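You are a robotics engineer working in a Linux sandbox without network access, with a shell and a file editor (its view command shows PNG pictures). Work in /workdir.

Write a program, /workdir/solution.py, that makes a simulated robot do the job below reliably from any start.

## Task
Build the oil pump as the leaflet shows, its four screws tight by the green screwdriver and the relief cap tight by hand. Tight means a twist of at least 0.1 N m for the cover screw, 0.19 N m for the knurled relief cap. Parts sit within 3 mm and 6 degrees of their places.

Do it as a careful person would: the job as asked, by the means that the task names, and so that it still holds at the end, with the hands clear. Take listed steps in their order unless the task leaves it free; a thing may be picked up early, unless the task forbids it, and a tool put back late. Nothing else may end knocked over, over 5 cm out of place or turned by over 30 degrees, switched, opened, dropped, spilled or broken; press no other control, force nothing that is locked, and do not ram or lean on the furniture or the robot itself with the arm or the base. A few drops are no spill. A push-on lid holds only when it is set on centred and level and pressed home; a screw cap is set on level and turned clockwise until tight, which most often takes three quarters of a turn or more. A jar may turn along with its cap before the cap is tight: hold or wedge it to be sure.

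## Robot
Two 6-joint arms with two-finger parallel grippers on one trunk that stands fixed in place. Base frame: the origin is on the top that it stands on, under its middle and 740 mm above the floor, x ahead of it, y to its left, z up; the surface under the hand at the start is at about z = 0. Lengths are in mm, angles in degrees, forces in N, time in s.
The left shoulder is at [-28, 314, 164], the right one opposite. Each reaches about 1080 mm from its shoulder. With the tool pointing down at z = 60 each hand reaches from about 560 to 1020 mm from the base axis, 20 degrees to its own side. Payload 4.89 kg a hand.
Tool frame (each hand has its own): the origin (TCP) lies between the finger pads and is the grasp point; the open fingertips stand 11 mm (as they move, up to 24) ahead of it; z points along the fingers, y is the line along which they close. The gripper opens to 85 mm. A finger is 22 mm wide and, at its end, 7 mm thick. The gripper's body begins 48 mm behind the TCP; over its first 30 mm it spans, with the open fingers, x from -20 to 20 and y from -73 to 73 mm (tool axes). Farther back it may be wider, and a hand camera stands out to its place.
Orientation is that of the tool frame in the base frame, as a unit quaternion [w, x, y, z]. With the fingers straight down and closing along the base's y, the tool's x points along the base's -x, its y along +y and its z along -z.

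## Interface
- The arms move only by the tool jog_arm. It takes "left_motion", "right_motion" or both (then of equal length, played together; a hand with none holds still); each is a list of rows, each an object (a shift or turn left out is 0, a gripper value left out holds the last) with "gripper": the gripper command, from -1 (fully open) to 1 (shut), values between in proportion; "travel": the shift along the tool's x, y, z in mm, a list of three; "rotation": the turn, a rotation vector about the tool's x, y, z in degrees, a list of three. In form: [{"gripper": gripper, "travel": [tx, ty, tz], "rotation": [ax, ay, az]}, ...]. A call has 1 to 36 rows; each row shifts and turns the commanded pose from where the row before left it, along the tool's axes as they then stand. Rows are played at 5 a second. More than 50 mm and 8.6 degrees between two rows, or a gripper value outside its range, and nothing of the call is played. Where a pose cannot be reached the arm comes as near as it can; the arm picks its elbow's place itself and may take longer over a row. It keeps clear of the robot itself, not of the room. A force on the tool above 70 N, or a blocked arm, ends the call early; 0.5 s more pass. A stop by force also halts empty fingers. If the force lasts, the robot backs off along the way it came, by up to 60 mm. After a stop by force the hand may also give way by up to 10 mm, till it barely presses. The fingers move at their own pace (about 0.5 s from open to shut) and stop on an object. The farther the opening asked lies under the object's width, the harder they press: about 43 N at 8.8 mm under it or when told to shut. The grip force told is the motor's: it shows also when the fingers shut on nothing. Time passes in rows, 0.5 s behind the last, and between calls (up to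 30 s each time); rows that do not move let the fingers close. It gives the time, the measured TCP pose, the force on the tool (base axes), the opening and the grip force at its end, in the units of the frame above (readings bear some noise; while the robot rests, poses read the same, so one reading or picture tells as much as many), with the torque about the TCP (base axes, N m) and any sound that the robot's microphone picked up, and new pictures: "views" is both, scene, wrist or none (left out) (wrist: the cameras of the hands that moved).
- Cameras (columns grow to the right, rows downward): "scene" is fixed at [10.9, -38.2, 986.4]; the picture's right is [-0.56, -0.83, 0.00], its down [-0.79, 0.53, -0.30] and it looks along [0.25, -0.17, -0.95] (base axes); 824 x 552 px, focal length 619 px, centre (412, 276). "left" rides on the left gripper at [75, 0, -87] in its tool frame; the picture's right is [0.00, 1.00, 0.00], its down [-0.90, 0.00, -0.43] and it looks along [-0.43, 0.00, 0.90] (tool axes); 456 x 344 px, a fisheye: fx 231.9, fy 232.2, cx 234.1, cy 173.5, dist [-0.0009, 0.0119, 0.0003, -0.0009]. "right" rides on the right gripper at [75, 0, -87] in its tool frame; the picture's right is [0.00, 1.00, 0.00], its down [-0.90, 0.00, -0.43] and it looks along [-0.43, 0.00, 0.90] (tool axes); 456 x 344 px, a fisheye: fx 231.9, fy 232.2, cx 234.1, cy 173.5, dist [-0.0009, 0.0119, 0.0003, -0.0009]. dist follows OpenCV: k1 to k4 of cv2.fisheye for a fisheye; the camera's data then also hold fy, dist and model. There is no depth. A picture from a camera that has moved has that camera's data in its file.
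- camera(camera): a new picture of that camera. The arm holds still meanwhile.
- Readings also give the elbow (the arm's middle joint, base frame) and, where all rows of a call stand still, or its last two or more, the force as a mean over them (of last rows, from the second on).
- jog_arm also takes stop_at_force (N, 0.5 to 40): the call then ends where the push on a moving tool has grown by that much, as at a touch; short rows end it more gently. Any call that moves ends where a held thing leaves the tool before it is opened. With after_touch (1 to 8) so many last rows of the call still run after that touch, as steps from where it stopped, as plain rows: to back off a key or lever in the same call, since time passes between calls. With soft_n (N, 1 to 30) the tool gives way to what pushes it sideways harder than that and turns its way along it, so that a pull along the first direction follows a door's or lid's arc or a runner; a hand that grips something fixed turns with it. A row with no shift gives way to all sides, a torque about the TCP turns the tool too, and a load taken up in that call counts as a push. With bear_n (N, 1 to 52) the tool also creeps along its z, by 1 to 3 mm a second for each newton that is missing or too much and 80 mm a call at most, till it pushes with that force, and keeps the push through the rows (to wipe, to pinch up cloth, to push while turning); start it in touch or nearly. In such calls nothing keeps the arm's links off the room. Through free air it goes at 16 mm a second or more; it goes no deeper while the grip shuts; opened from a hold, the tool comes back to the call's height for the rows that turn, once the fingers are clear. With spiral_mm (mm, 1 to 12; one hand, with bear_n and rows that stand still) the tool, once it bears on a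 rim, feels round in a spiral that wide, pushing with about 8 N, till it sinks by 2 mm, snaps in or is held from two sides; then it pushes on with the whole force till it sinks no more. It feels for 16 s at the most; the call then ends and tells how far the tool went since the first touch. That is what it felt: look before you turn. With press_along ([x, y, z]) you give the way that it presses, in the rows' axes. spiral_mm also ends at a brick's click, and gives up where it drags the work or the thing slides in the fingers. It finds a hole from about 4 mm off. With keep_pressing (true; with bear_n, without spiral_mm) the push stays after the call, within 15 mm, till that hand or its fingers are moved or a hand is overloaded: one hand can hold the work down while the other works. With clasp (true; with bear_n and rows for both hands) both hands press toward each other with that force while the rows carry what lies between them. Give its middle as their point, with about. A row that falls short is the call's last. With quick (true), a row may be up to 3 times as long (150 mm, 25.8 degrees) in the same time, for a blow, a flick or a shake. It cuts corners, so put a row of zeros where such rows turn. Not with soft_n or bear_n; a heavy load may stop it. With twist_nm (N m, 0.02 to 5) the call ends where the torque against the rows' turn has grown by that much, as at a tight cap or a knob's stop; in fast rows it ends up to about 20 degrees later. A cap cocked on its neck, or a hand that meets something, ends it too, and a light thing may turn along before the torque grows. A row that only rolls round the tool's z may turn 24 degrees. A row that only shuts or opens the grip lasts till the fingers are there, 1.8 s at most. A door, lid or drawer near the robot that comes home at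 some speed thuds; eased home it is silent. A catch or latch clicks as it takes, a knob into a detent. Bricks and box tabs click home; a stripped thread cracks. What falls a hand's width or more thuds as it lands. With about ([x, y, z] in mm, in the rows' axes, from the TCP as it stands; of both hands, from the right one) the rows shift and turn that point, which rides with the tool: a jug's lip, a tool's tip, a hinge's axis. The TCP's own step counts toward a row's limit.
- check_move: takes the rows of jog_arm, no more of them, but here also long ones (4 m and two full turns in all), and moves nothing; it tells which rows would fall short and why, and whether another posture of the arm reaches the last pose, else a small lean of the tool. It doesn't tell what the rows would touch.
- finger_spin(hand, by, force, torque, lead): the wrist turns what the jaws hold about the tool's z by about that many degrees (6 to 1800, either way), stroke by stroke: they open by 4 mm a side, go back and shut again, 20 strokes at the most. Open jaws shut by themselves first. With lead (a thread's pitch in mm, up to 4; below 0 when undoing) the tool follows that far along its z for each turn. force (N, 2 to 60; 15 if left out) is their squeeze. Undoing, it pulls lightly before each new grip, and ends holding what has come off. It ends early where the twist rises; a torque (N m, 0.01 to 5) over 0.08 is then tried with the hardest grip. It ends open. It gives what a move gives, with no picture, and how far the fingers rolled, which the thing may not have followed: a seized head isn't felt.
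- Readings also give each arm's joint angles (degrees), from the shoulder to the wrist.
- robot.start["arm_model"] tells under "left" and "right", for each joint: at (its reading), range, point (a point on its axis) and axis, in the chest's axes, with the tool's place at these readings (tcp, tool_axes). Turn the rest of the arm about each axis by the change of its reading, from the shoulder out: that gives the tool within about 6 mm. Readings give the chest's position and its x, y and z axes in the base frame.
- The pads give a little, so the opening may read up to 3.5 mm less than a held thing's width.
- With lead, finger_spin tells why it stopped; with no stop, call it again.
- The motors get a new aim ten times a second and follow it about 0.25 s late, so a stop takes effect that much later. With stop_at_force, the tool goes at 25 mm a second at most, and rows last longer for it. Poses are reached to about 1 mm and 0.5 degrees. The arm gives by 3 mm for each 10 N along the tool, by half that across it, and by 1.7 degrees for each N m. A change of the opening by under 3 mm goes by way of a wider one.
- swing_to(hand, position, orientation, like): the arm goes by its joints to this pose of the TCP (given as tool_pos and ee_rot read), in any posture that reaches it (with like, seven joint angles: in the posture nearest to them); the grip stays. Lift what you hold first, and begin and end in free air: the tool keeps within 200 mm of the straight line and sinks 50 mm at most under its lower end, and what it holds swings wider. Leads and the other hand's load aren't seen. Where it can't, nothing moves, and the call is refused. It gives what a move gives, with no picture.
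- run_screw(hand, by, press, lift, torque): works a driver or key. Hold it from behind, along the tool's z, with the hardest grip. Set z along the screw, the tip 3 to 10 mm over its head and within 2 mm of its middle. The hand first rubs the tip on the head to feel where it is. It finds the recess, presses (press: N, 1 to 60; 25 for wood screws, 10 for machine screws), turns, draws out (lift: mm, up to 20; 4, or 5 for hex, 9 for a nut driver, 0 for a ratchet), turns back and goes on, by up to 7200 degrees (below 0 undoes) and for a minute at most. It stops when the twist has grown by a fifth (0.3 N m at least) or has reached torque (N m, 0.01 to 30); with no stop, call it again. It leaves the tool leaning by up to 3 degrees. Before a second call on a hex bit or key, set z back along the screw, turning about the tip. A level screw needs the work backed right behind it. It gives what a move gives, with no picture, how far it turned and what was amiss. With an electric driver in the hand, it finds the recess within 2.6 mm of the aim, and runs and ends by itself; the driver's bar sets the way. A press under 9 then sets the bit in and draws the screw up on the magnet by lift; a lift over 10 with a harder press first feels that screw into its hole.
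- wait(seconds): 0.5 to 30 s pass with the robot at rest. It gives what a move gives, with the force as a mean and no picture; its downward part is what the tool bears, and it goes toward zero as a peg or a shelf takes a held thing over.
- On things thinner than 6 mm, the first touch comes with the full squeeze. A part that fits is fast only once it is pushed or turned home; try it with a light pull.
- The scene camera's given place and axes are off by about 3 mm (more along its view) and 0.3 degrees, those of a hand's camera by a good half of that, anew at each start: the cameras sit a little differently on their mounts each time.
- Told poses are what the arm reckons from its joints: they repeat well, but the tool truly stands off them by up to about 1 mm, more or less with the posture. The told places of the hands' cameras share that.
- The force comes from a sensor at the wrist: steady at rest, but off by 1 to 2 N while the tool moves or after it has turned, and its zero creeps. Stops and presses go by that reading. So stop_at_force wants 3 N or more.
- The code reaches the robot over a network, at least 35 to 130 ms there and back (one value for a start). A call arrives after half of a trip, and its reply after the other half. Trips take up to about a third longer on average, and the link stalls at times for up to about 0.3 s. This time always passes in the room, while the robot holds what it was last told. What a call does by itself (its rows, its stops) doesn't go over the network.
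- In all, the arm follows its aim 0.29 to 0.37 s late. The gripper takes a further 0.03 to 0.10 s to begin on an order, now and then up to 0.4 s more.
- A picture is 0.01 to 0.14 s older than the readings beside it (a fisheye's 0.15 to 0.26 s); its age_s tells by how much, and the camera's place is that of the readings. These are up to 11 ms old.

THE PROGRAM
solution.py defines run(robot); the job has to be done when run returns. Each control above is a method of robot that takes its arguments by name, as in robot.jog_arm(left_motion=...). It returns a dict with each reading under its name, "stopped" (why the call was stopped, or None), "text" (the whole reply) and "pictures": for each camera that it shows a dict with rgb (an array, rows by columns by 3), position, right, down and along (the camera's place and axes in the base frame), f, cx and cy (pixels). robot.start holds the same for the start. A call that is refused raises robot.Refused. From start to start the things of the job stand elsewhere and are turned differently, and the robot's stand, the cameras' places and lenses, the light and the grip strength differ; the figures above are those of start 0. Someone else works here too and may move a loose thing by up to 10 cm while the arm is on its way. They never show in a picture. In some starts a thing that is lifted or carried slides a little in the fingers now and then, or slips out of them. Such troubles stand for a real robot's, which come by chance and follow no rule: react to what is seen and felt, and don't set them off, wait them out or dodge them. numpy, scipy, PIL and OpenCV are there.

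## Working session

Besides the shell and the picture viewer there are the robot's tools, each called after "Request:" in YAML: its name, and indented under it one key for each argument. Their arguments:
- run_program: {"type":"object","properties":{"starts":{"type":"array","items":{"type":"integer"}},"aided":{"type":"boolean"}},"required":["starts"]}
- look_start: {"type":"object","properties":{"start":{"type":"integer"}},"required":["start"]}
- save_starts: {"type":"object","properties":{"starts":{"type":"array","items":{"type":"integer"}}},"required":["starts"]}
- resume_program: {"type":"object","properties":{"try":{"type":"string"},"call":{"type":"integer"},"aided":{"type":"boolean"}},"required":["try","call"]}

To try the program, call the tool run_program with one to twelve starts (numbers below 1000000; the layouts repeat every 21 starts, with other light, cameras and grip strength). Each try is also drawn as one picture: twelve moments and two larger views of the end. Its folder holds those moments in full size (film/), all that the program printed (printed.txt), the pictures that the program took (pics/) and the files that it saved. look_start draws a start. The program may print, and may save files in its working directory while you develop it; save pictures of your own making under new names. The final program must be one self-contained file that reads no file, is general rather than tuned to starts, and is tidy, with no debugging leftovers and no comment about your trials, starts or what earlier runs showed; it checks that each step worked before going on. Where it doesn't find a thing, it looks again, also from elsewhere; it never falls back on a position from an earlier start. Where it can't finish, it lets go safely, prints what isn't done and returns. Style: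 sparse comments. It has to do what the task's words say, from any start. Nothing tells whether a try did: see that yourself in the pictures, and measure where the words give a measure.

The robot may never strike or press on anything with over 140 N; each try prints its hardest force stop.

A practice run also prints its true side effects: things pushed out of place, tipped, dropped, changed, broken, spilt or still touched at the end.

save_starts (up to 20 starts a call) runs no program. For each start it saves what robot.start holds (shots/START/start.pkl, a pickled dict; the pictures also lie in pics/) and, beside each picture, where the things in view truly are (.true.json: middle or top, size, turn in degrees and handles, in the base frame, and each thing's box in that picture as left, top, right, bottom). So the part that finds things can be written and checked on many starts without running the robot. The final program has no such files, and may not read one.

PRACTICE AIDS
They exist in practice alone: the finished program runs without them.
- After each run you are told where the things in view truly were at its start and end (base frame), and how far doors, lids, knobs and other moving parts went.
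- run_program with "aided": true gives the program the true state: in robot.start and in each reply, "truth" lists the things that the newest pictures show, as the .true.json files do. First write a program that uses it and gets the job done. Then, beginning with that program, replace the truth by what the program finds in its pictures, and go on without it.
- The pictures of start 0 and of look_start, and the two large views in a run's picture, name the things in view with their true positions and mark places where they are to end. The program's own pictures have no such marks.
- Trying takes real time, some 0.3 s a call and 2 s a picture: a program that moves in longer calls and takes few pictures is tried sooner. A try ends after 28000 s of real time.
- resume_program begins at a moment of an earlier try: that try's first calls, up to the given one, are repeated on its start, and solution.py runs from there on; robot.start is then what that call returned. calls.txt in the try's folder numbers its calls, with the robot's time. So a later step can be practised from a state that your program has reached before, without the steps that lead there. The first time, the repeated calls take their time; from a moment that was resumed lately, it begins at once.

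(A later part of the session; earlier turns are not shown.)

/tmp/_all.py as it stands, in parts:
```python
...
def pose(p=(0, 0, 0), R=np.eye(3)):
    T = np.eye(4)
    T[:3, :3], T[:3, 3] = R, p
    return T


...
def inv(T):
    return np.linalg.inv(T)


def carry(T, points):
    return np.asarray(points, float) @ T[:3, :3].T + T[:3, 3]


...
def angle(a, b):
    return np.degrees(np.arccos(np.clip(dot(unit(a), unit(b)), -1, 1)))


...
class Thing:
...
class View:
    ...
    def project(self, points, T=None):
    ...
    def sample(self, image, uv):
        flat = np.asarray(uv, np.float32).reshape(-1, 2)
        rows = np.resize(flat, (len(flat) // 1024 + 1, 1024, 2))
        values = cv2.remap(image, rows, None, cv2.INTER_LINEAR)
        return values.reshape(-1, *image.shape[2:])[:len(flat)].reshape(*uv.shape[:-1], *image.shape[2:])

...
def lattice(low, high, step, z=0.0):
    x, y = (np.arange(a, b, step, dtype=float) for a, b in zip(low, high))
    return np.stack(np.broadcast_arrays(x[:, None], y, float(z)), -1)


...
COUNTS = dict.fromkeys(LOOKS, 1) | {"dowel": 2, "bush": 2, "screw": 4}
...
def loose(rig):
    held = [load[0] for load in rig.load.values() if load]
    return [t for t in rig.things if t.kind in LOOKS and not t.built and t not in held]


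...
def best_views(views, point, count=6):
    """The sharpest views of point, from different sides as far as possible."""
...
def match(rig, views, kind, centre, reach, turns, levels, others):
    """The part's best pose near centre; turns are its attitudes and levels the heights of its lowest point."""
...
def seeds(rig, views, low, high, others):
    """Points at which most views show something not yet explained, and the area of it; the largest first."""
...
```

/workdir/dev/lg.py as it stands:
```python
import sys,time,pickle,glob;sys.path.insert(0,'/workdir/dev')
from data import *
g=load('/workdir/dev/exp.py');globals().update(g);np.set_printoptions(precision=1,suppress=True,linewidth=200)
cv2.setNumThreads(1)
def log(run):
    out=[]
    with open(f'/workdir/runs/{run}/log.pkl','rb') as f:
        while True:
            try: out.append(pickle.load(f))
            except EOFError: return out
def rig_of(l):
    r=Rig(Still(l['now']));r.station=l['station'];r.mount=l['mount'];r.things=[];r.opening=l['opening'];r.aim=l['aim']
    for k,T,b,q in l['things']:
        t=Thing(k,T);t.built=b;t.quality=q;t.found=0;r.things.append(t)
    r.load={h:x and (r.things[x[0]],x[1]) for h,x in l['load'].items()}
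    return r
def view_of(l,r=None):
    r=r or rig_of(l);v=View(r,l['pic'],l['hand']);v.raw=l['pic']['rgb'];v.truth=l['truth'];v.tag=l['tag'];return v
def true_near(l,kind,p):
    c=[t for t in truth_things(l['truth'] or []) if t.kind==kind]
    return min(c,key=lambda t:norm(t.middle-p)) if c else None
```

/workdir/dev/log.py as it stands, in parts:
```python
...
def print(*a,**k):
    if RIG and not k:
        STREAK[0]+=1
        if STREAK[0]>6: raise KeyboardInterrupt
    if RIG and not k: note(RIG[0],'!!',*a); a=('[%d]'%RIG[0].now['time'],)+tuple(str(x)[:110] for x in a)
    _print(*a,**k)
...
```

Request:
run_program:
  starts: [9,5]
  aided: true

```text
start 9: the program ran to its end; ended at 1110 s after 548 calls; force stops 0; side effects: none; picture: runs/028_start9/film.png
truly, at the start (base frame, mm): dowel pin middle [260.0, -360.0, 25.0], turned -90.0 degrees; dowel pin middle [260.0, -398.0, 25.0], turned -90.0 degrees; gear housing middle [454.0, 86.0, 9.0], turned -3.0 degrees; long-shafted drive gear middle [109.0, -115.0, 34.0], turned 61.0 degrees; black idler gear middle [195.0, -247.0, 26.0], turned 172.0 degrees; pump cover middle [424.0, -36.0, 6.0], turned 180.0 degrees; bronze bush middle [303.0, 125.0, 10.0], turned -123.0 degrees; bronze bush middle [207.0, -113.0, 10.0], turned -38.0 degrees; relief piston middle [393.0, -390.0, 11.0], turned -45.0 degrees; relief spring middle [155.0, -179.0, 13.0], turned -29.0 degrees; cover screw middle [207.0, -306.0, 20.0], turned 72.0 degrees; cover screw middle [447.0, -237.0, 20.0], turned 137.0 degrees; cover screw middle [320.0, -436.0, 24.0], turned -90.0 degrees; cover screw middle [400.0, -440.0, 20.0], turned 65.0 degrees; knurled relief cap middle [385.0, -147.0, 19.0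], turned 51.0 degrees; green cross screwdriver middle [453.0, -389.0, 15.0], turned -95.0 degrees
truly, at the end (base frame, mm): dowel pin middle [432.0, -107.0, 21.0], turned -24.0 degrees; dowel pin middle [300.0, -142.0, 37.0], turned -77.0 degrees; gear housing middle [454.0, 86.0, 9.0], turned -3.0 degrees; long-shafted drive gear middle [109.0, -115.0, 34.0], turned 61.0 degrees; black idler gear middle [195.0, -247.0, 26.0], turned 172.0 degrees; pump cover middle [424.0, -36.0, 6.0], turned 180.0 degrees; bronze bush middle [151.0, -6.0, 10.0], turned -98.0 degrees; bronze bush middle [207.0, -113.0, 10.0], turned -38.0 degrees; relief piston middle [393.0, -390.0, 11.0], turned -45.0 degrees; relief spring middle [155.0, -179.0, 13.0], turned -29.0 degrees; cover screw middle [207.0, -306.0, 20.0], turned 72.0 degrees; cover screw middle [447.0, -237.0, 20.0], turned 137.0 degrees; cover screw middle [320.0, -436.0, 24.0], turned -90.0 degrees; cover screw middle [400.0, -440.0, 20.0], turned 65.0 degrees; knurled relief cap middle [385.0, -147.0, 19.0], turned 51.0 degrees; cartridge filter leaflet middle [624.0, 338.0, 133.0], turned -90.0 degrees
[300] setback: stopped on the way: stopped in row 2 (left hand): the held thing left the tool; the commanded pose is now the 
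[449] setback: the fingers did not shut on the dowel
[558] setback: the fingers met something beside the dowel
[719] setback: the dowel cannot be reached
 p in parts) or cheapest(plan_clearing(rig, p) for p in parts)
                                                                       ~~~~~~~~^^^^^^^^^^^^^^^^^^^^^^^^^^^^^^^^^^^^^^
  File "solution.py", line 726, in cheapest
    return min(filter(None, moves), key=lambda move: move.cost, default=None)
  File "solution.py", line 1734, in <genexpr>
    detour = detour or cheapest(plan_laying(rig, p) for p in parts) or cheapest(plan_clearing(rig, p) for p in parts)
                                                                                ~~~~~~~~~~~~~^^^^^^^^
  File "solution.py", line 1583, in plan_clearing
    move = plan_laying(rig, other, 170)
  File "solution.py", line 1575, in plan_laying
    tolls, places = zip(*[(cost + toll, resting(part, spot, T)) for cost, spot in spots[:3] for toll, T in poses])
    ^^^^^^^^^^^^^
ValueError: not enough values to unpack (expected 2, got 0)

start 5: the program ran to its end; ended at 1602 s after 696 calls; force stops 0; side effects: none; picture: runs/028_start5/film.png
truly, at the start (base frame, mm): dowel pin middle [260.0, -660.0, 25.0], turned -90.0 degrees; dowel pin middle [260.0, -698.0, 25.0], turned -90.0 degrees; gear housing middle [423.0, -317.0, 9.0], turned -99.0 degrees; long-shafted drive gear middle [506.0, -238.0, 34.0], turned 155.0 degrees; black idler gear middle [209.0, -403.0, 18.0], turned 147.0 degrees; pump cover middle [408.0, -444.0, 6.0], turned 26.0 degrees; bronze bush middle [420.0, -205.0, 10.0], turned 47.0 degrees; bronze bush middle [174.0, -310.0, 10.0], turned 136.0 degrees; relief piston middle [101.0, -705.0, 11.0], turned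 -68.0 degrees; relief spring middle [135.0, -658.0, 13.0], turned -114.0 degrees; cover screw middle [374.0, -635.0, 20.0], turned -24.0 degrees; cover screw middle [320.0, -698.0, 24.0], turned -90.0 degrees; cover screw middle [390.0, -703.0, 20.0], turned 100.0 degrees; cover screw middle [404.0, -845.0, 20.0], turned 89.0 degrees; knurled relief cap middle [440.0, -563.0, 19.0], turned 156.0 degrees; filter bowl middle [315.0, 38.0, 78.0], turned -90.0 degrees
truly, at the end (base frame, mm): dowel pin middle [300.0, -442.0, 37.0], turned -98.0 degrees; dowel pin middle [300.0, -532.0, 37.0], turned -78.0 degrees; gear housing middle [301.0, -487.0, 37.0], turned -90.0 degrees; long-shafted drive gear middle [300.0, -472.0, 51.0], turned 109.0 degrees; black idler gear middle [300.0, -503.0, 43.0], turned 54.0 degrees; pump cover middle [301.0, -487.0, 52.0], turned 90.0 degrees; bronze bush middle [301.0, -471.0, 57.0], turned -24.0 degrees; bronze bush middle [301.0, -503.0, 57.0], turned -142.0 degrees; relief piston middle [101.0, -705.0, 11.0], turned -68.0 degrees; relief spring middle [135.0, -658.0, 13.0], turned -114.0 degrees; cover screw middle [320.0, -444.0, 42.0], turned -143.0 degrees; cover screw middle [280.0, -444.0, 47.0], turned -61.0 degrees; cover screw middle [280.0, -530.0, 42.0], turned -33.0 degrees; cover screw middle [320.0, -530.0, 47.0], turned 77.0 degrees; knurled relief cap middle [440.0, -563.0, 19.0], turned 156.0 degrees; green cross screwdriver middle [196.0, -267.0, 16.0], turned -22.0 degrees
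[691] setback: a straight move ended early: stopped in row 6 (left hand): the held thing left the tool; the commanded pose is
[1561] setback: stopped on the way: stopped in row 11 (right hand): the held thing left the tool; the commanded pose is now th
[1602] setback: the driver cannot be reached
[1602] setback: the driver cannot be reached
[1602] setback: the driver cannot be reached
[1602] setback: the driver cannot be reached
[1602] setback: the driver cannot be reached
aborted
```

```bash
cd /workdir; cat runs/028_start9/trace.txt | cut -c1-330; echo; sed -n '/TAKE driver/,$p' runs/028_start5/trace.txt | cut -c1-300
```

```text
[74 p10 c38] BALKED right  [ -6.4 -47.6 137.6  76.1 116.3 112.5] [ -4. -47. 138.  77. 117. 120.] [  42.8   27.5   91.8  109.6   61.6 -109.5]
[242 p37 c130] survey [ 300.3 -187.2   -0.6] extra {'dowel': 2, 'piston': 1} missing {} real 311
[242 p37 c130] TAKE dowel [ -39.5 -172.4   24.5] tilt 0 left cost 1.2 w8/24 pitch 0 to [ 0.  45.  16.5] 0
[290 p38 c138]   there True true-belief [-0.4 -0.4  1.1] tilt 0
[296 p38 c141]   gap 7.9 off [-0.3  0.  -1.2]
[300 p38 c144] !! setback: stopped on the way: stopped in row 2 (left hand): the held thing left the tool; the commanded pose is now the measured one
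[339 p44 c163] searched [ -36.6 -164.8  100.8] 130 [('dowel', [-39.0, -211.0, 24.0], 0, 0.33), ('screw', [20.0, -249.0, 24.0], 0, 0.43), ('idler', [-105.0, -59.0, 26.0], 0, 0.41), ('screw', [-93.0, -119.0, 21.0], 0, 0.59), ('dowel', [-99.0, -194.0, 4.0], 89, 0.9)]
[339 p44 c163] TAKE dowel [ -39.5 -210.6   24.5] tilt 0 left cost 1.1 w8/24 pitch 0 to [ 0.  45.  16.5] 0
[363 p45 c169]   there True true-belief [-0.4 -0.2  1.1] tilt 0
[368 p45 c172]   gap 7.9 off [-0.4  0.   0.1]
[375 p46 c177]   hover dowel gap 7.9 true-belief [ 0.  -0.1 -0.4] tilt 0
[375 p46 c177]   station [-0.  -0.1 -0. ]
[382 p46 c180]   sink [-0.5 45.1 27.3] row 7: touch
[384 p46 c181]   bear (11,) {} [-0.5 45.2 16.4] 
[385 p46 c182]   sink [-0.2 45.2 16.4] 
[396 p46 c189]   sink tool [ 0.6 44.5 80.5] row 15: touch
[398 p46 c191]   proud dowel -1.4
[398 p46 c191] DONE dowel
[398 p46 c191] TAKE dowel [ -99.2 -194.1    4.5] tilt 89 left cost 24.5 w8/17 pitch 77 to [  74.3 -153.2    4.5] 89
[416 p47 c196]   there True true-belief [-1.1  0.1  0.1] tilt 90
[449 p50 c212] searched [ -99.2 -193.9    4.5] 45 []
[449 p50 c212] !! setback: the fingers did not shut on the dowel
[452 p50 c214] TAKE bush [  2.6 311.4  10.6] tilt 0 right cost 2.2 w25/41 pitch 0 to [-150.   180.     0.6] 0
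[471 p51 c219]   there True true-belief [-0.   0.6  0. ] tilt 0
[477 p51 c222]   gap 25.6 off [ 0.1  0.  -0.6]
[483 p52 c227]   hover bush gap 25.6 true-belief [ 0.5  0.9 -0.1] tilt 0
[492 p52 c229]   sink [-149.5  180.6    0.6] row 15: touch
[516 p55 c244] searched [-149.5  180.6   10.6] 45 [('bush', [-149.0, 181.0, 11.0], 0, 0.8)]
[516 p55 c244] TAKE dowel [ 55.7 424.7  10.7] tilt 84 right cost 11.8 w8/17 pitch 59 to [-130.   240.     0.6] 0
[535 p56 c250]   there True true-belief [ -56.4 -379.4   26.9] tilt 0
[541 p56 c252]   sink tool [ 86.5 421.7  39.2] row 9: touch
[558 p59 c265] searched [ 55.8 424.6  10.7] 45 [('dowel', [74.0, 407.0, 5.0], 89, 0.54)]
[558 p59 c265] !! setback: the fingers met something beside the dowel
[719 p86 c351] survey [ 300.3 -187.2   -0.6] extra {} missing {} real 881
[719 p86 c351] !! setback: the dowel cannot be reached
[719 p86 c351] TAKE dowel [-110.8 -261.5    4.5] tilt 89 left cost 24.8 w8/17 pitch 77 to [  69.5 -140.     4.5] 89
[764 p87 c357]   there True true-belief [-1.4  0.7  0.1] tilt 90
[771 p87 c360]   gap 7.9 off [-0.1  0.   0.2]
[777 p88 c365]   hover dowel gap 7.9 true-belief [-0.9 -0.   0.5] tilt 90
[785 p88 c367]   sink [  69.2 -139.9    4.1] row 15: touch
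[813 p91 c381] searched [  89.6 -139.8    4.2] 45 [('dowel', [89.0, -139.0, 5.0], 90, 0.88)]
[813 p91 c381] TAKE dowel [  88.9 -138.9    4.5] tilt 90 right cost 23.9 w8/17 pitch 77 to [ 69.5 -20.    4.5] 89
[824 p92 c386]   there True true-belief [ 0.8 -0.9  0.1] tilt 90
[830 p92 c389]   gap 7.9 off [-0.   0.   0.5]
[836 p93 c394]   hover dowel gap 7.9 true-belief [ 0.3  0.3 -0.2] tilt 90
[844 p93 c396]   sink [ 69.8 -19.6   4.1] row 15: touch
[863 p96 c410] searched [ 90.4 -19.5   4.2] 45 [('dowel', [91.0, -20.0, 5.0], 89, 0.91)]
[863 p96 c410] TAKE dowel [ 90.9 -20.1   4.5] tilt 89 right cost 12.8 w8/17 pitch 68 to [130.   80.    0.6] 0
[876 p97 c415]   there True true-belief [-0.1  0.1  0.1] tilt 90
[883 p97 c418]   gap 7.9 off [-0.2  0.   0.3]
[892 p98 c424]   hover dowel gap 7.9 true-belief [0.5 0.3 1.2] tilt 1
[900 p98 c426]   sink [130.7  80.7  -0.2] row 16: touch
[924 p101 c442] searched [130.8  80.7  20.3] 45 [('cap', [85.0, 41.0, 20.0], 0, 0.64)]
[948 p106 c457] searched [130.8  80.7  20.3] 130 [('cover', [124.0, 151.0, 7.0], 0, 0.87), ('cap', [85.0, 41.0, 20.0], 0, 0.69), ('screw', [147.0, -50.0, 21.0], 0, 0.87)]
[1110 p135 c548] survey [ 300.3 -187.2   -0.6] extra {} missing {} real 1328
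[1110 p135 c548] END real 1330

[1095 p87 c574] TAKE driver [ 149.3 -230.2   13.7] tilt 86 right cost 0.0 w33/50 pitch 90 to False False
[1101 p88 c579]   there True true-belief [ 0.2 -3.3  0.9] tilt 0
[1108 p88 c582]   gap 33.6 off [-0.4  0.  -0.6]
[1129 p89 c592]   sighted by left (array([ 0.9,  0. , -2.5]), array([-0. ,  0.2,  0. ])) true-belief [ 2.6  0.2 -0.4] tilt 87
[1136 p89 c595]   gap 23.9 off [0.4 0.  0.2]
[1141 p89 c598] HANDED to left (array([ 0. , -0. , -0.4]), array([-0.1,  0. , -0. ])) 23.9
[1153 p89 c603]   gap 33.1 off [0.8 0.  0.7]
[1157 p89 c606] HANDED to right (array([ 0.6,  0. , -0.7]), array([-0. ,  0.1,  0. ])) 33.1
[1161 p90 c610]   sighted by left (array([-0.2,  0. , -0.7]), array([ 0. ,  0.6, -0. ])) true-belief [ 2.7  0.1 -0.2] tilt 86
[1186 p94 c624] GAUGED True (array([1.4, 0.5, 0.5]), array([-0.1,  0.3,  0. ]))
[1192 p94 c625] SCREW [20.  43.  67.5] lean 0.0 [-35.7 -38.6 130.8  92.2  90.  -15.7]
[1195 p95 c628]   hover driver gap 33.1 true-belief [ 4. -1. -2.] tilt 86
[1195 p95 c628]   station [ 0.1 -0.4 -0. ]
[1201 p95 c630]   sink [19.7 42.3 66.5] row 14: touch
[1260 p95 c632]   work [18.  43.2 69.5] lean 0.2 q6 133 gap 33.1 turned: 472.0
[1311 p95 c633]   work [17.5 42.8 67.4] lean 0.6 q6 114 gap 33.1 turned: 907.0
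[1338 p95 c634]   work [19.9 40.4 60.8] lean 1.3 q6 20 gap 33.1 turned: 457.0; stopped: the twist has grown
[1340 p95 c636] TIGHT (20, 43, 0)
[1351 p96 c641]   sighted by left (array([ 1.5,  0.5, -0. ]), array([-0.1,  0.1,  0. ])) true-belief [ 3.1  1.1 -2. ] tilt 87
[1376 p100 c655] GAUGED True (array([ 3.1, -0.2,  0.6]), array([-0.2, -0.1,  0. ]))
[1382 p100 c656] SCREW [-20.  -43.   67.5] lean 0.0 [-59.2 -41.6 131.7  90.2  90.  -19.2]
[1385 p101 c659]   hover driver gap 33.1 true-belief [ 3.7 -2.3 -1.9] tilt 87
[1385 p101 c659]   station [ 0.2 -0.2 -0. ]
[1391 p101 c661]   sink [-20.1 -43.5  67. ] row 14: touch
[1448 p101 c663]   work [-20.2 -43.1  69.5] lean 1.2 q6 142 gap 33.1 turned: 621.0
[1495 p101 c664]   work [-21.  -42.7  67.9] lean 0.9 q6 126 gap 33.1 turned: 967.0
[1544 p101 c665]   work [-20.4 -43.8  60.6] lean 1.5 q6 -23 gap 32.9 turned: 824.0; stopped: the twist has grown
[1546 p101 c667] TIGHT (-20, -43, 0)
[1556 p102 c672]   sighted by left (array([ 1.5, -0.2,  0.5]), array([-0.2,  0.3,  0. ])) true-belief [ 2.5 -0.7 -1.4] tilt 87
[1561 p102 c674] !! setback: stopped on the way: stopped in row 11 (right hand): the held thing left the tool; the commanded pose is now the measured one
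[1602 p108 c696] searched [-18.5 184.8 331.2] 130 [('driver', [-203.0, 264.0, 14.0], 86, 0.48)]
[1602 p108 c696] !! setback: the driver cannot be reached
[1602 p108 c696] !! setback: the driver cannot be reached
[1602 p108 c696] !! setback: the driver cannot be reached
[1602 p108 c696] !! setback: the driver cannot be reached
[1602 p108 c696] !! setback: the driver cannot be reached
[1602 p108 c696] END real 1992
```

View /workdir/runs/028_start9/film.png

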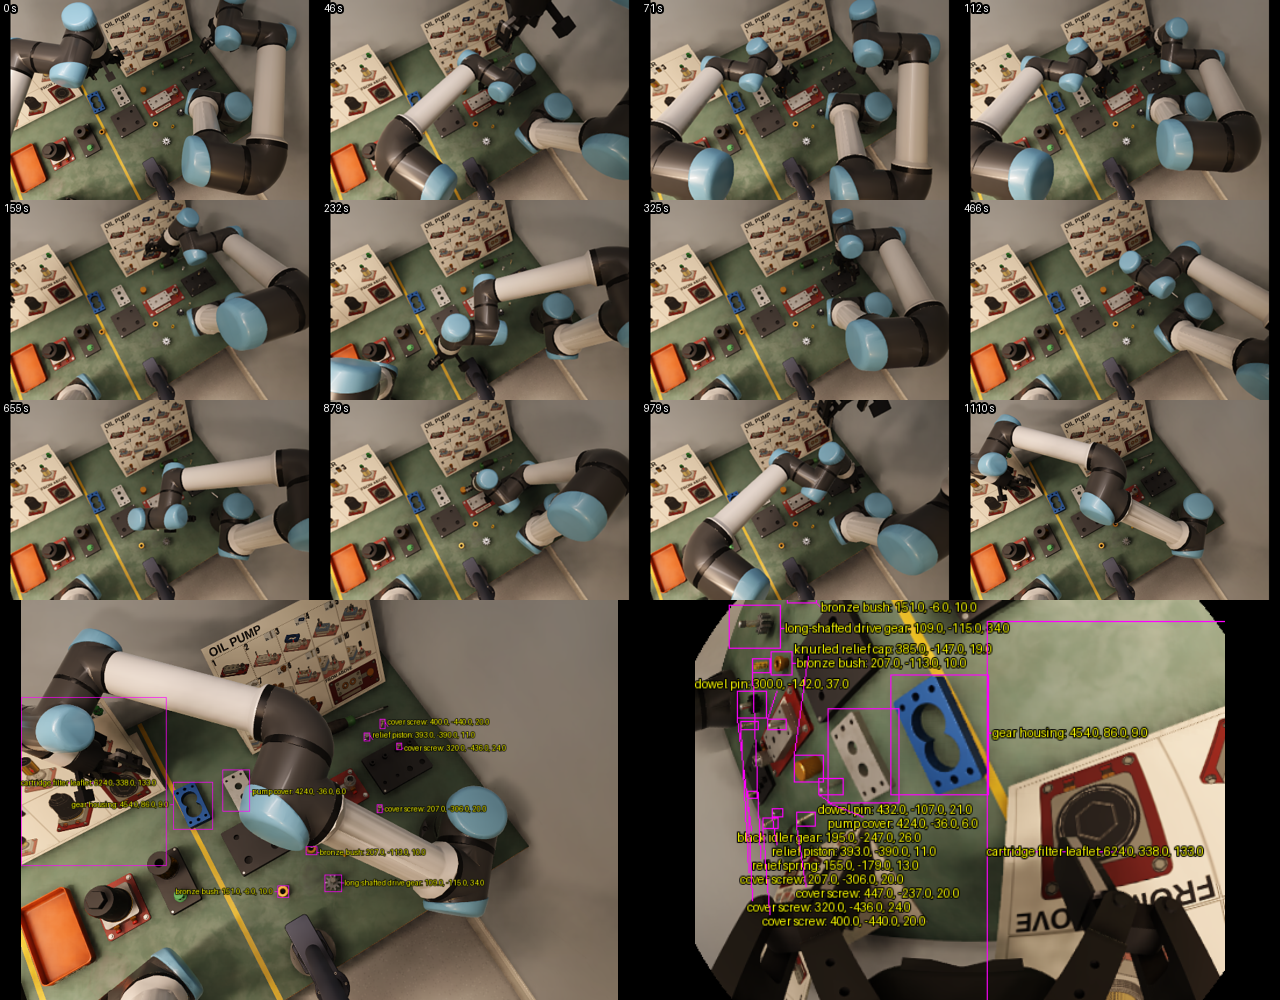

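```bash
cd /workdir; grep -H "END real" runs/02[78]_start*/trace.txt; grep -H -B3 "left the tool\|slipped out" runs/02[78]_start*/trace.txt | cut -c1-210; sed -n '/TAKE idler/,/DONE idler/p' runs/028_start5/trace.txt | cut -c1-260
```

```text
runs/027_start0/trace.txt:[2886 p350 c1409] END real 4093
runs/027_start1/trace.txt:[1772 p83 c640] END real 2745
runs/027_start13/trace.txt:[2397 p89 c702] END real 4018
runs/027_start14/trace.txt:[2036 p95 c754] END real 3294
runs/027_start16/trace.txt:[1379 p69 c544] END real 2140
runs/027_start18/trace.txt:[1962 p84 c702] END real 3098
runs/027_start2/trace.txt:[1833 p89 c666] END real 2756
runs/027_start3/trace.txt:[2192 p91 c709] END real 3492
runs/027_start4/trace.txt:[3265 p298 c1304] END real 4606
runs/027_start6/trace.txt:[2055 p264 c994] END real 3082
runs/027_start7/trace.txt:[1633 p80 c640] END real 2647
runs/027_start8/trace.txt:[1465 p86 c632] END real 3024
runs/028_start5/trace.txt:[1602 p108 c696] END real 1992
runs/028_start9/trace.txt:[1110 p135 c548] END real 1330
runs/027_start2/trace.txt-[554 p51 c301] TAKE bush [-102.1  161.8   10.3] tilt 0 right cost 5.1 w25/41 pitch 24 to [  0. -16.  47.] 0
runs/027_start2/trace.txt-[563 p52 c307]   there True true-belief [-0.2  0.2  0. ] tilt 0
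runs/027_start2/trace.txt-[568 p52 c310]   gap 24.4 off [0.5 0.  1.2]
runs/027_start2/trace.txt:[570 p52 c312] !! setback: a straight move ended early: stopped in row 4 (right hand): the held thing left the tool; the commanded pose is now the measured one
--
runs/027_start8/trace.txt-[340 p43 c184] TAKE housing [108.2 182.1   8.6] tilt 0 right cost 1.3 w58/74 pitch 0 to [ 0. -0. 28.] 0
runs/027_start8/trace.txt-[350 p44 c190]   there True true-belief [ 0.3 -1.   0. ] tilt 0
runs/027_start8/trace.txt-[356 p44 c193]   gap 58.1 off [ 0.5 -0.   0.3]
runs/027_start8/trace.txt:[360 p44 c195] !! setback: a straight move ended early: stopped in row 6 (right hand): the held thing left the tool; the commanded pose is now the measured one
--
runs/027_start8/trace.txt-[1409 p80 c604] !! setback: the cover does not go in
runs/027_start8/trace.txt-[1419 p81 c610]   hover cover gap 58.1 true-belief [-0.5 -0.4 -6.7] tilt 9
runs/027_start8/trace.txt-[1426 p81 c612]   sink [-190.1 -161.2   13.3] row 8: touch
runs/027_start8/trace.txt:[1426 p81 c612] !! setback: the load has slipped out
--
runs/028_start5/trace.txt-[665 p59 c346] TAKE bush [-127.2  177.5    9.6] tilt 0 left cost 5.2 w25/41 pitch 23 to [  0. -16.  47.] 0
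runs/028_start5/trace.txt-[682 p60 c352]   there True true-belief [-0.8 -1.1  0. ] tilt 0
runs/028_start5/trace.txt-[688 p60 c355]   gap 23.9 off [ 0.8  0.  -0.4]
runs/028_start5/trace.txt:[691 p60 c357] !! setback: a straight move ended early: stopped in row 6 (left hand): the held thing left the tool; the commanded pose is now the measured one
--
runs/028_start5/trace.txt-[1544 p101 c665]   work [-20.4 -43.8  60.6] lean 1.5 q6 -23 gap 32.9 turned: 824.0; stopped: the twist has grown
runs/028_start5/trace.txt-[1546 p101 c667] TIGHT (-20, -43, 0)
runs/028_start5/trace.txt-[1556 p102 c672]   sighted by left (array([ 1.5, -0.2,  0.5]), array([-0.2,  0.3,  0. ])) true-belief [ 2.5 -0.7 -1.4] tilt 87
runs/028_start5/trace.txt:[1561 p102 c674] !! setback: stopped on the way: stopped in row 11 (right hand): the held thing left the tool; the commanded pose is now the measured one
--
runs/028_start9/trace.txt-[242 p37 c130] TAKE dowel [ -39.5 -172.4   24.5] tilt 0 left cost 1.2 w8/24 pitch 0 to [ 0.  45.  16.5] 0
runs/028_start9/trace.txt-[290 p38 c138]   there True true-belief [-0.4 -0.4  1.1] tilt 0
runs/028_start9/trace.txt-[296 p38 c141]   gap 7.9 off [-0.3  0.  -1.2]
runs/028_start9/trace.txt:[300 p38 c144] !! setback: stopped on the way: stopped in row 2 (left hand): the held thing left the tool; the commanded pose is now the measured one
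[455 p48 c235] TAKE idler [-92.2  83.7  18.3] tilt 89 right cost 19.6 w37/53 pitch 132 to [125.6 205.1  18.2] 89
[472 p49 c240]   there True true-belief [ 0.9 -0.1 -0.6] tilt 90
[480 p49 c243]   gap 38.0 off [-0.2  0.   0.1]
[486 p50 c248]   hover idler gap 38.0 true-belief [ 0.2 -0.1 -0. ] tilt 90
[494 p50 c250]   sink [126.4 204.4  18.3] row 15: touch
[515 p53 c265] searched [130.8 179.2  18.3] 45 [('idler', [131.0, 180.0, 18.0], 89, 0.63)]
[515 p53 c265] TAKE idler [130.6 179.7  18.2] tilt 89 right cost 4.2 w12/28 pitch 36 to [ -0.  -16.   17.5] 0
[529 p54 c272]   there True true-belief [ 0.6  0.2 -0.6] tilt 90
[536 p54 c275]   gap 12.0 off [-0.4  0.   0.7]
[547 p55 c281]   hover idler gap 12.0 true-belief [-0.2 -0.5 -0.6] tilt 1
[547 p55 c281]   station [-0.3 -0.4  0. ]
[557 p55 c284]   sink [ -0.4 -16.8  17. ] row 19: touch
[569 p55 c291]   sink tool [  0.3 -15.7  91.6] row 15: touch
[571 p55 c293]   proud idler -1.4
[571 p55 c293] DONE idler
```

```bash
cd /workdir; cat > /tmp/v1.py <<'E'
import sys;sys.path.insert(0,'/workdir/dev')
from lg import *
L=log('028_start5')
ims=[cv2.resize(l['pic']['rgb'],None,fx=1.25,fy=1.25) for l in L[102:108]]
cv2.imwrite('/tmp/a.png',np.vstack([np.hstack(ims[:3]),np.hstack(ims[3:])])[...,::-1])
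for t in L[-1]['truth']:
    if 'driver' in t['name']: print(t)
E
python3 /tmp/v1.py
```

```text
{'name': 'green cross screwdriver', 'centre': [196.0, -267.0, 16.0], 'size': [204.0, 34.0, 31.0], 'yaw': -22.0, 'tilt': 115, 'foot_top_z': [-7.0, 39.0], 'handles': [[144.0, -246.0, 17.0]]}
```

View /tmp/a.png

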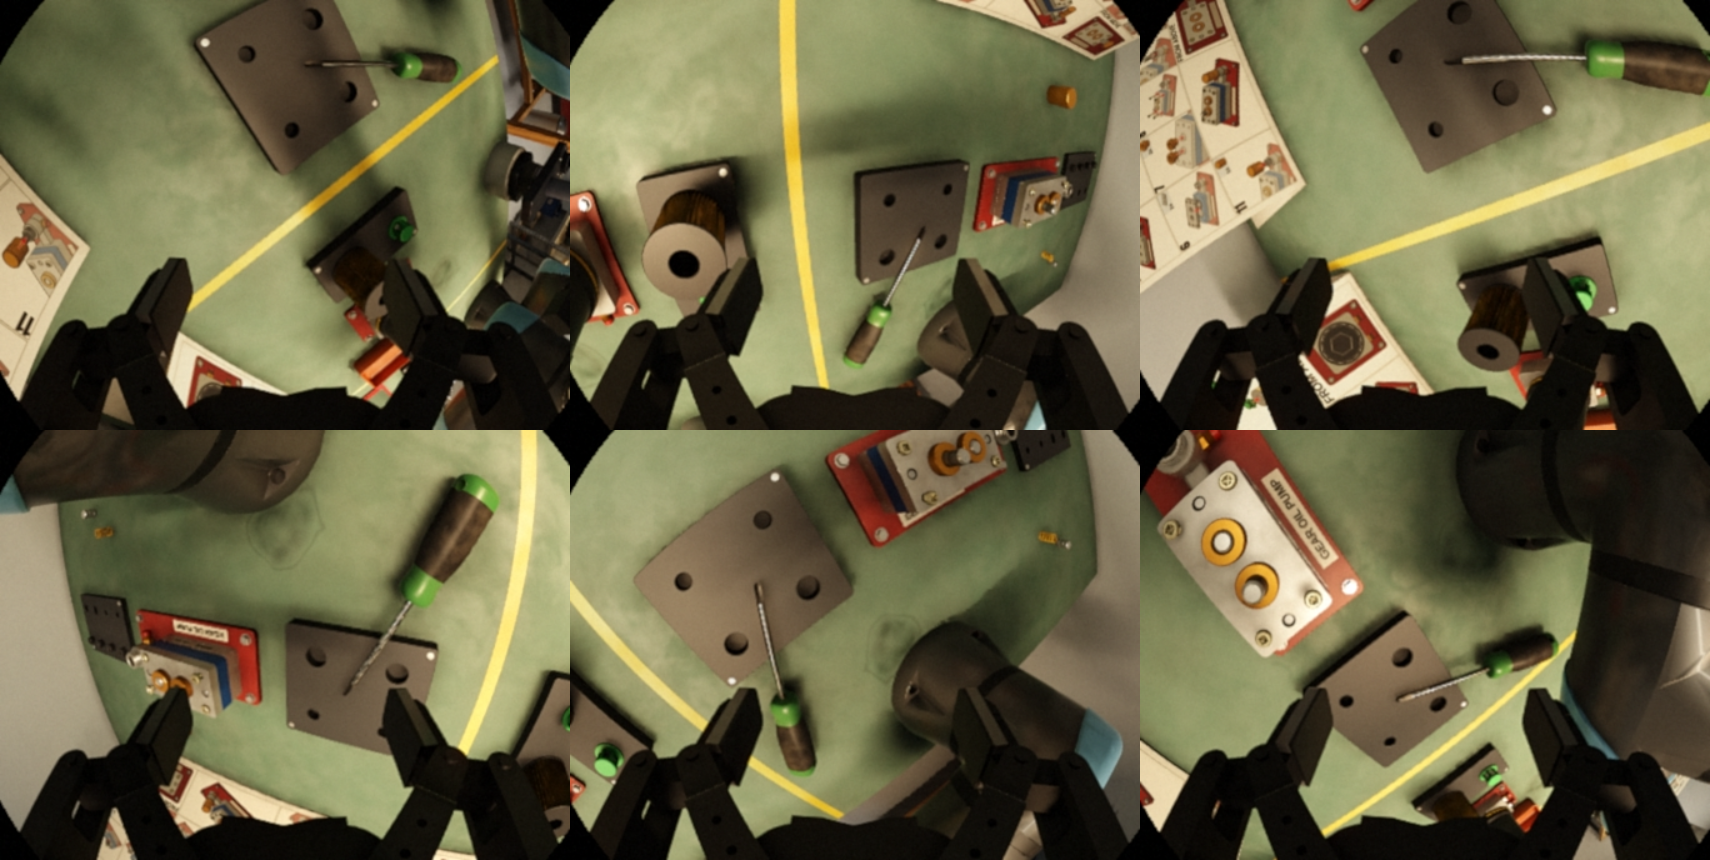

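```bash
cd /workdir; cat > /tmp/v1.py <<'E'
import sys;sys.path.insert(0,'/workdir/dev')
from lg import *
L=log('028_start5')
ims=[cv2.resize(L[i]['pic']['rgb'],None,fx=1.25,fy=1.25) for i in (89,95,101,90,96,97)]
cv2.imwrite('/tmp/a.png',np.vstack([np.hstack(ims[:3]),np.hstack(ims[3:])])[...,::-1])
L=log('028_start9')
ims=[cv2.resize(L[i]['pic']['rgb'],None,fx=1.25,fy=1.25) for i in (55,56,57,98,99,100)]
cv2.imwrite('/tmp/b.png',np.vstack([np.hstack(ims[:3]),np.hstack(ims[3:])])[...,::-1])
for k,T,b,q in L[37]['things']:
    if k in COUNTS: print(k,carry(inv(L[37]['station']),Thing(k,T).middle),int(angle(T[:3,2],Z)),round(float(q),2))
E
python3 /tmp/v1.py; tail -40 runs/028_start5/calls.txt | head -22 | cut -c1-200
```

```text
dowel [ -39.5 -172.4   24.5] 0 0.33
dowel [ -39.4 -210.5   24.5] 0 0.17
screw [  20.4 -248.6   24. ] 0 0.68
cover [123.7 151.4   6.6] 0 0.86
driver [ 154.  -199.6   14.7] 86 0.59
cap [85.6 41.  19.6] 0 0.74
idler [-104.4  -59.7   26.1] 0 0.41
housing [153.6 273.4   9.6] 0 0.77
bush [-92.7  73.7  10.6] 0 0.63
drive [-191.1   71.5   34.1] 0 0.62
bush [  2.6 311.4  10.6] 0 0.64
spring [-144.5    7.3   13.6] 0 0.53
piston [ 73.8 367.1   7.5] 89 0.26
piston [  93.9 -202.1   11.6] 0 0.76
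dowel [ 55.7 424.7  10.7] 84 0.52
screw [ 100.8 -251.8   20.6] 0 0.9
screw [ -93.3 -119.    20.6] 0 0.69
screw [147.  -48.8  20.6] 0 0.77
dowel [-45.6 352.6   4.5] 89 0.31
657 1384.8 s jog_arm
658 1385.9 s wait
659 1386.0 s camera
660 1388.3 s jog_arm
661 1391.6 s jog_arm
662 1393.0 s jog_arm
663 1448.8 s run_screw
664 1495.8 s run_screw
665 1544.3 s run_screw
666 1545.3 s jog_arm
667 1546.5 s jog_arm
668 1549.1 s jog_arm
669 1550.3 s jog_arm
670 1555.6 s jog_arm
671 1556.8 s wait
672 1556.9 s camera
673 1558.6 s jog_arm
674 1561.2 s jog_arm
675 1562.6 s jog_arm
676 1565.5 s jog_arm
677 1567.2 s jog_arm
678 1568.4 s wait
```

View /tmp/a.png

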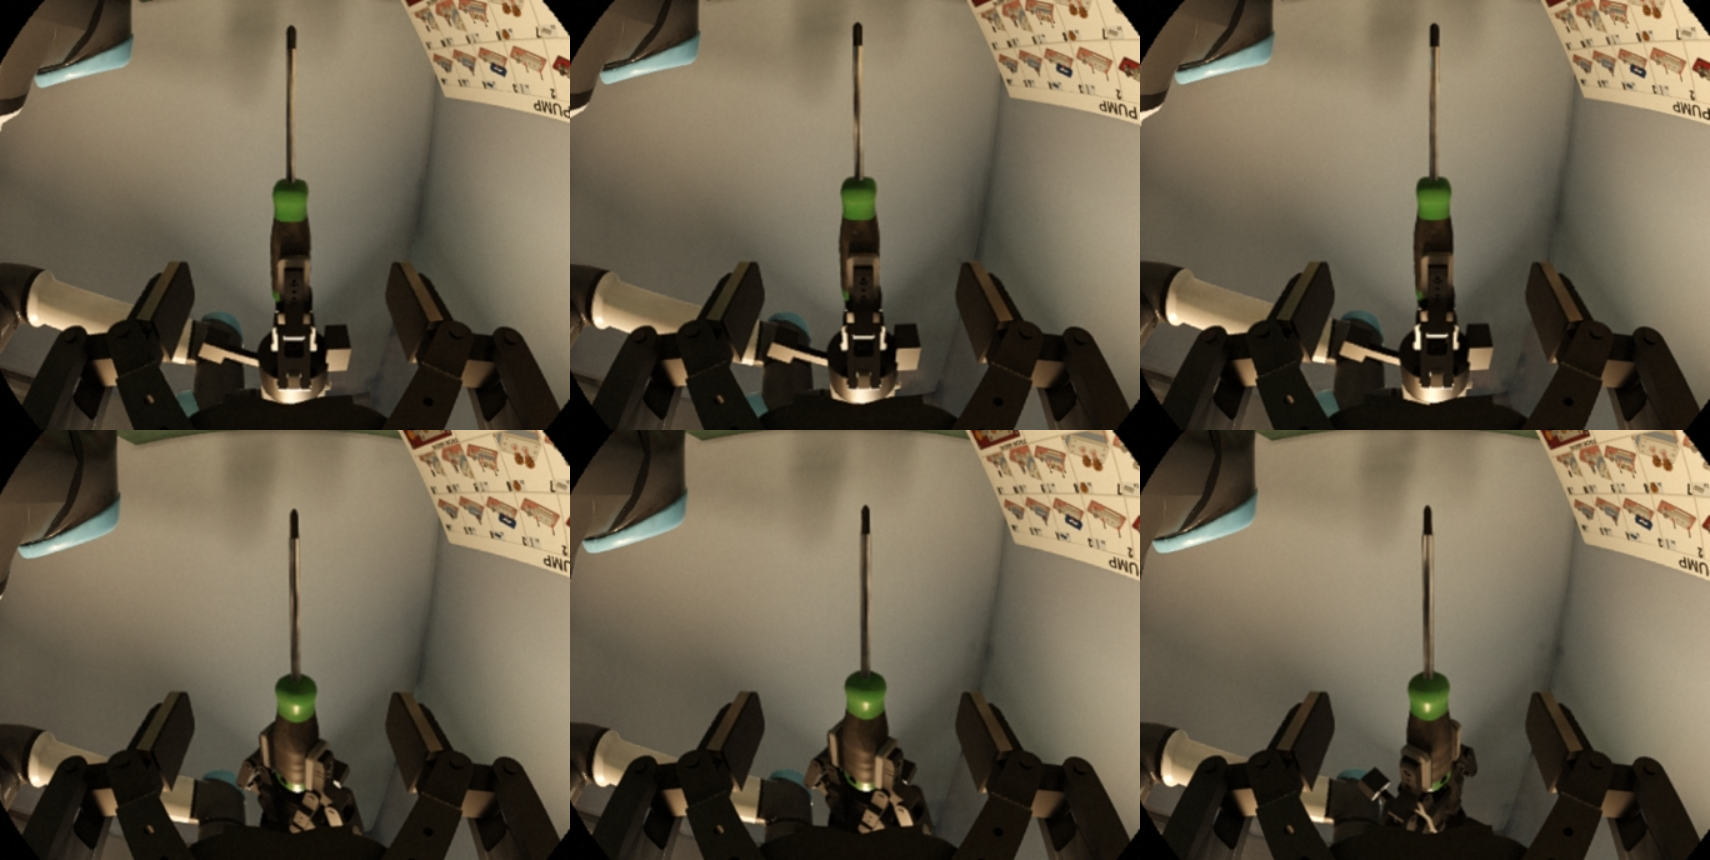

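View /tmp/b.png

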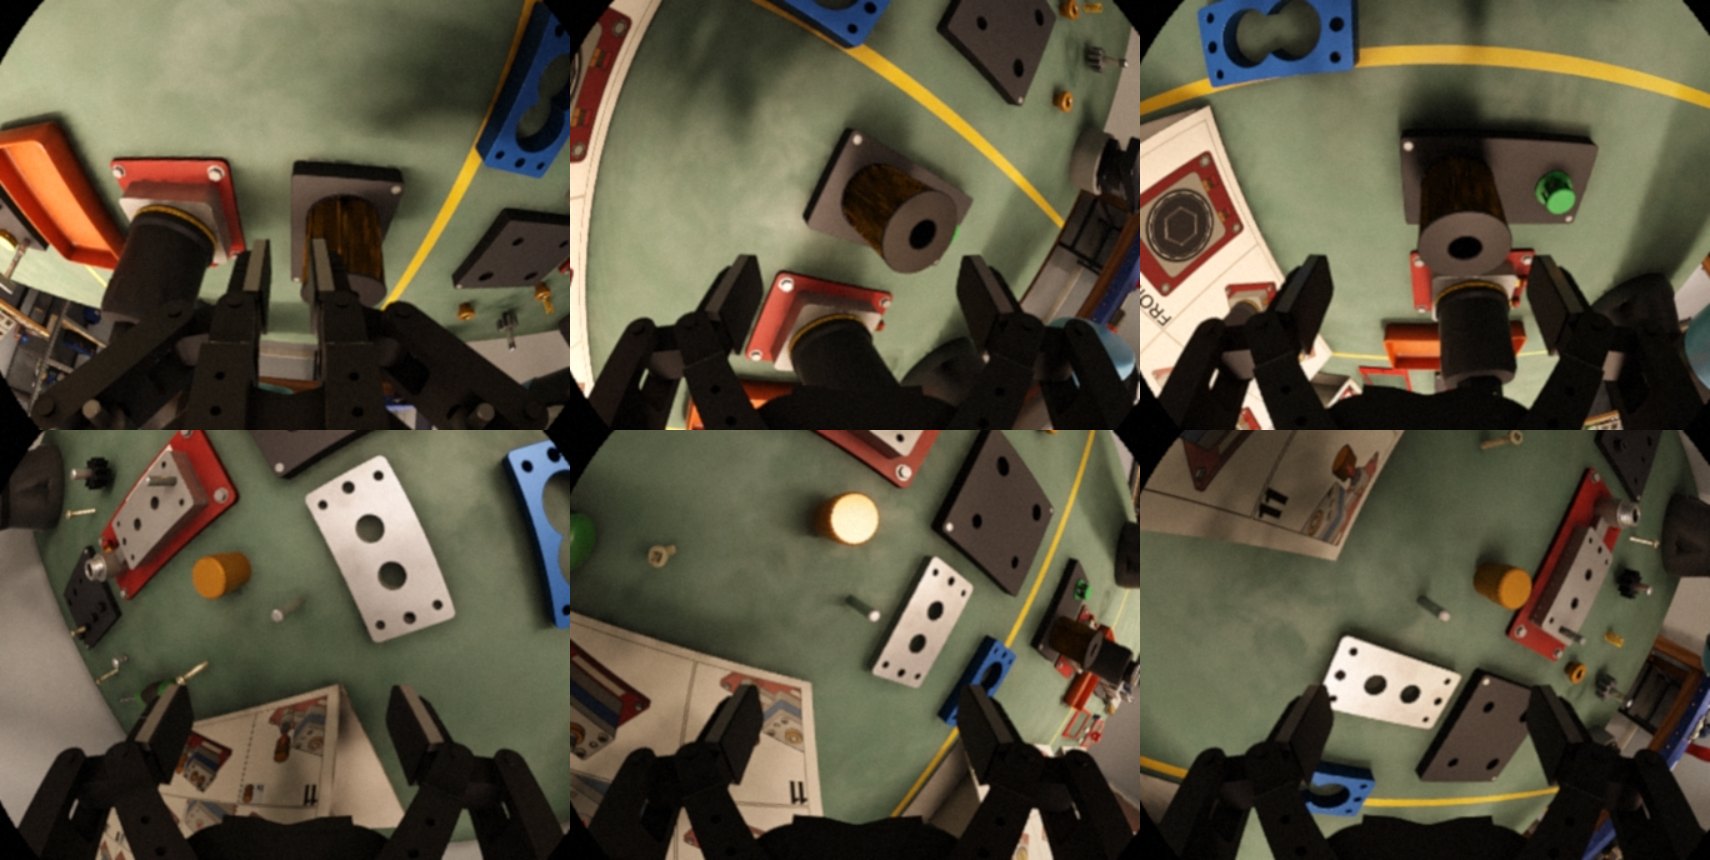

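```bash
cd /workdir; cat > /tmp/v2.py <<'E'
import sys;sys.path.insert(0,'/workdir/dev')
from lg import *
out=[]
for run in ('028_start9','028_start5','027_start14','027_start18','027_start1','027_start8'):
    L=log(run)[:45];r=rig_of(L[-1])
    plane=carry(r.station,lattice((-150,280),(200,480),1,16))
    best=np.zeros(plane.shape[:2]);im=np.zeros((*plane.shape[:2],3),np.uint8)
    V=[view_of(l) for l in L if l['station'] is not None and carry(inv(r.station),np.array(l['pic']['position']))[1]>200]
    V=best_views(V,carry(r.station,[0,380,16]),2)
    row=[]
    for v in V:
        im=v.sample(v.raw,v.project(plane)).copy();im=cv2.resize(im,None,fx=1.5,fy=1.5)
        cv2.rectangle(im,(int((358-280)*1.5),int((150-62)*1.5)),(int((422-280)*1.5),int((150+62)*1.5)),(255,0,255),1)
        row.append(im)
    out.append(np.vstack(row))
cv2.imwrite('/tmp/a.png',np.hstack(out)[...,::-1])
E
cat > /tmp/v3.py <<'E'
import sys;sys.path.insert(0,'/workdir/dev')
from lg import *
L=log('028_start9');r=rig_of(L[100]);V=[view_of(l) for l in L[98:101]]
p=carry(r.station,[131.7,80,20]);r.things=[t for t in r.things if not(t.kind=='dowel' and not t.built)]
print([(carry(inv(r.station),s),a) for s,a in seeds(r,V,p[:2]-50,p[:2]+50,loose(r))])
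m=match(r,V,'dowel',p,6,pose()[None],[0],loose(r));print(carry(inv(r.station),m.middle),m.quality,m.score)
for dx in (-30,-20,20,30):
    m=match(r,V,'dowel',p+[dx,-15,0],6,pose()[None],[0],loose(r));print('  elsewhere',m.quality)
for v in V:
    b=v.backdrop;print([v.sample(b,v.project(p+[0,0,z])[None])[0].round(2).tolist() for z in (-15,-5,5,15,21)])
E
export OMP_NUM_THREADS=1; python3 /tmp/v2.py & python3 /tmp/v3.py; wait
```

```text
[(array([131.7,  82. ,  32.6]), np.int64(20))]
[131.7  80.9  21.1] 0.13180909 114.76453399658203
  elsewhere -0.8953905
  elsewhere -0.8769191
  elsewhere -0.940126
  elsewhere -0.9708952
[[-0.12999999523162842, 0.10999999940395355, -0.0, 3.4100000858306885, 1.0], [-0.019999999552965164, 0.11999999731779099, -0.019999999552965164, 2.490000009536743, 1.0], [-0.0, 0.11999999731779099, -0.019999999552965164, 1.8899999856948853, 1.0], [0.5600000023841858, 0.17000000178813934, -0.1599999964237213, -6.820000171661377, 1.0], [0.44999998807907104, 0.1599999964237213, -0.1899999976158142, -6.840000152587891, 1.0]]
[[-0.7900000214576721, -0.05999999865889549, 0.03999999910593033, 4.269999980926514, 1.0], [-0.5600000023841858, -0.019999999552965164, 0.05000000074505806, 5.199999809265137, 1.0], [-0.5199999809265137, -0.029999999329447746, 0.05000000074505806, 5.190000057220459, 1.0], [0.25999999046325684, 0.10999999940395355, -0.12999999523162842, -1.649999976158142, 1.0], [0.9300000071525574, 0.10000000149011612, -0.20999999344348907, -6.889999866485596, 1.0]]
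[[-0.6200000047683716, -0.03999999910593033, 0.009999999776482582, 5.159999847412109, 1.0], [-0.5400000214576721, -0.019999999552965164, 0.029999999329447746, 5.539999961853027, 1.0], [-0.38999998569488525, 0.019999999552965164, -0.019999999552965164, 5.929999828338623, 1.0], [0.07999999821186066, 0.10999999940395355, -0.09000000357627869, 0.7300000190734863, 1.0], [0.5199999809265137, 0.15000000596046448, -0.14000000059604645, -5.909999847412109, 1.0]]
```

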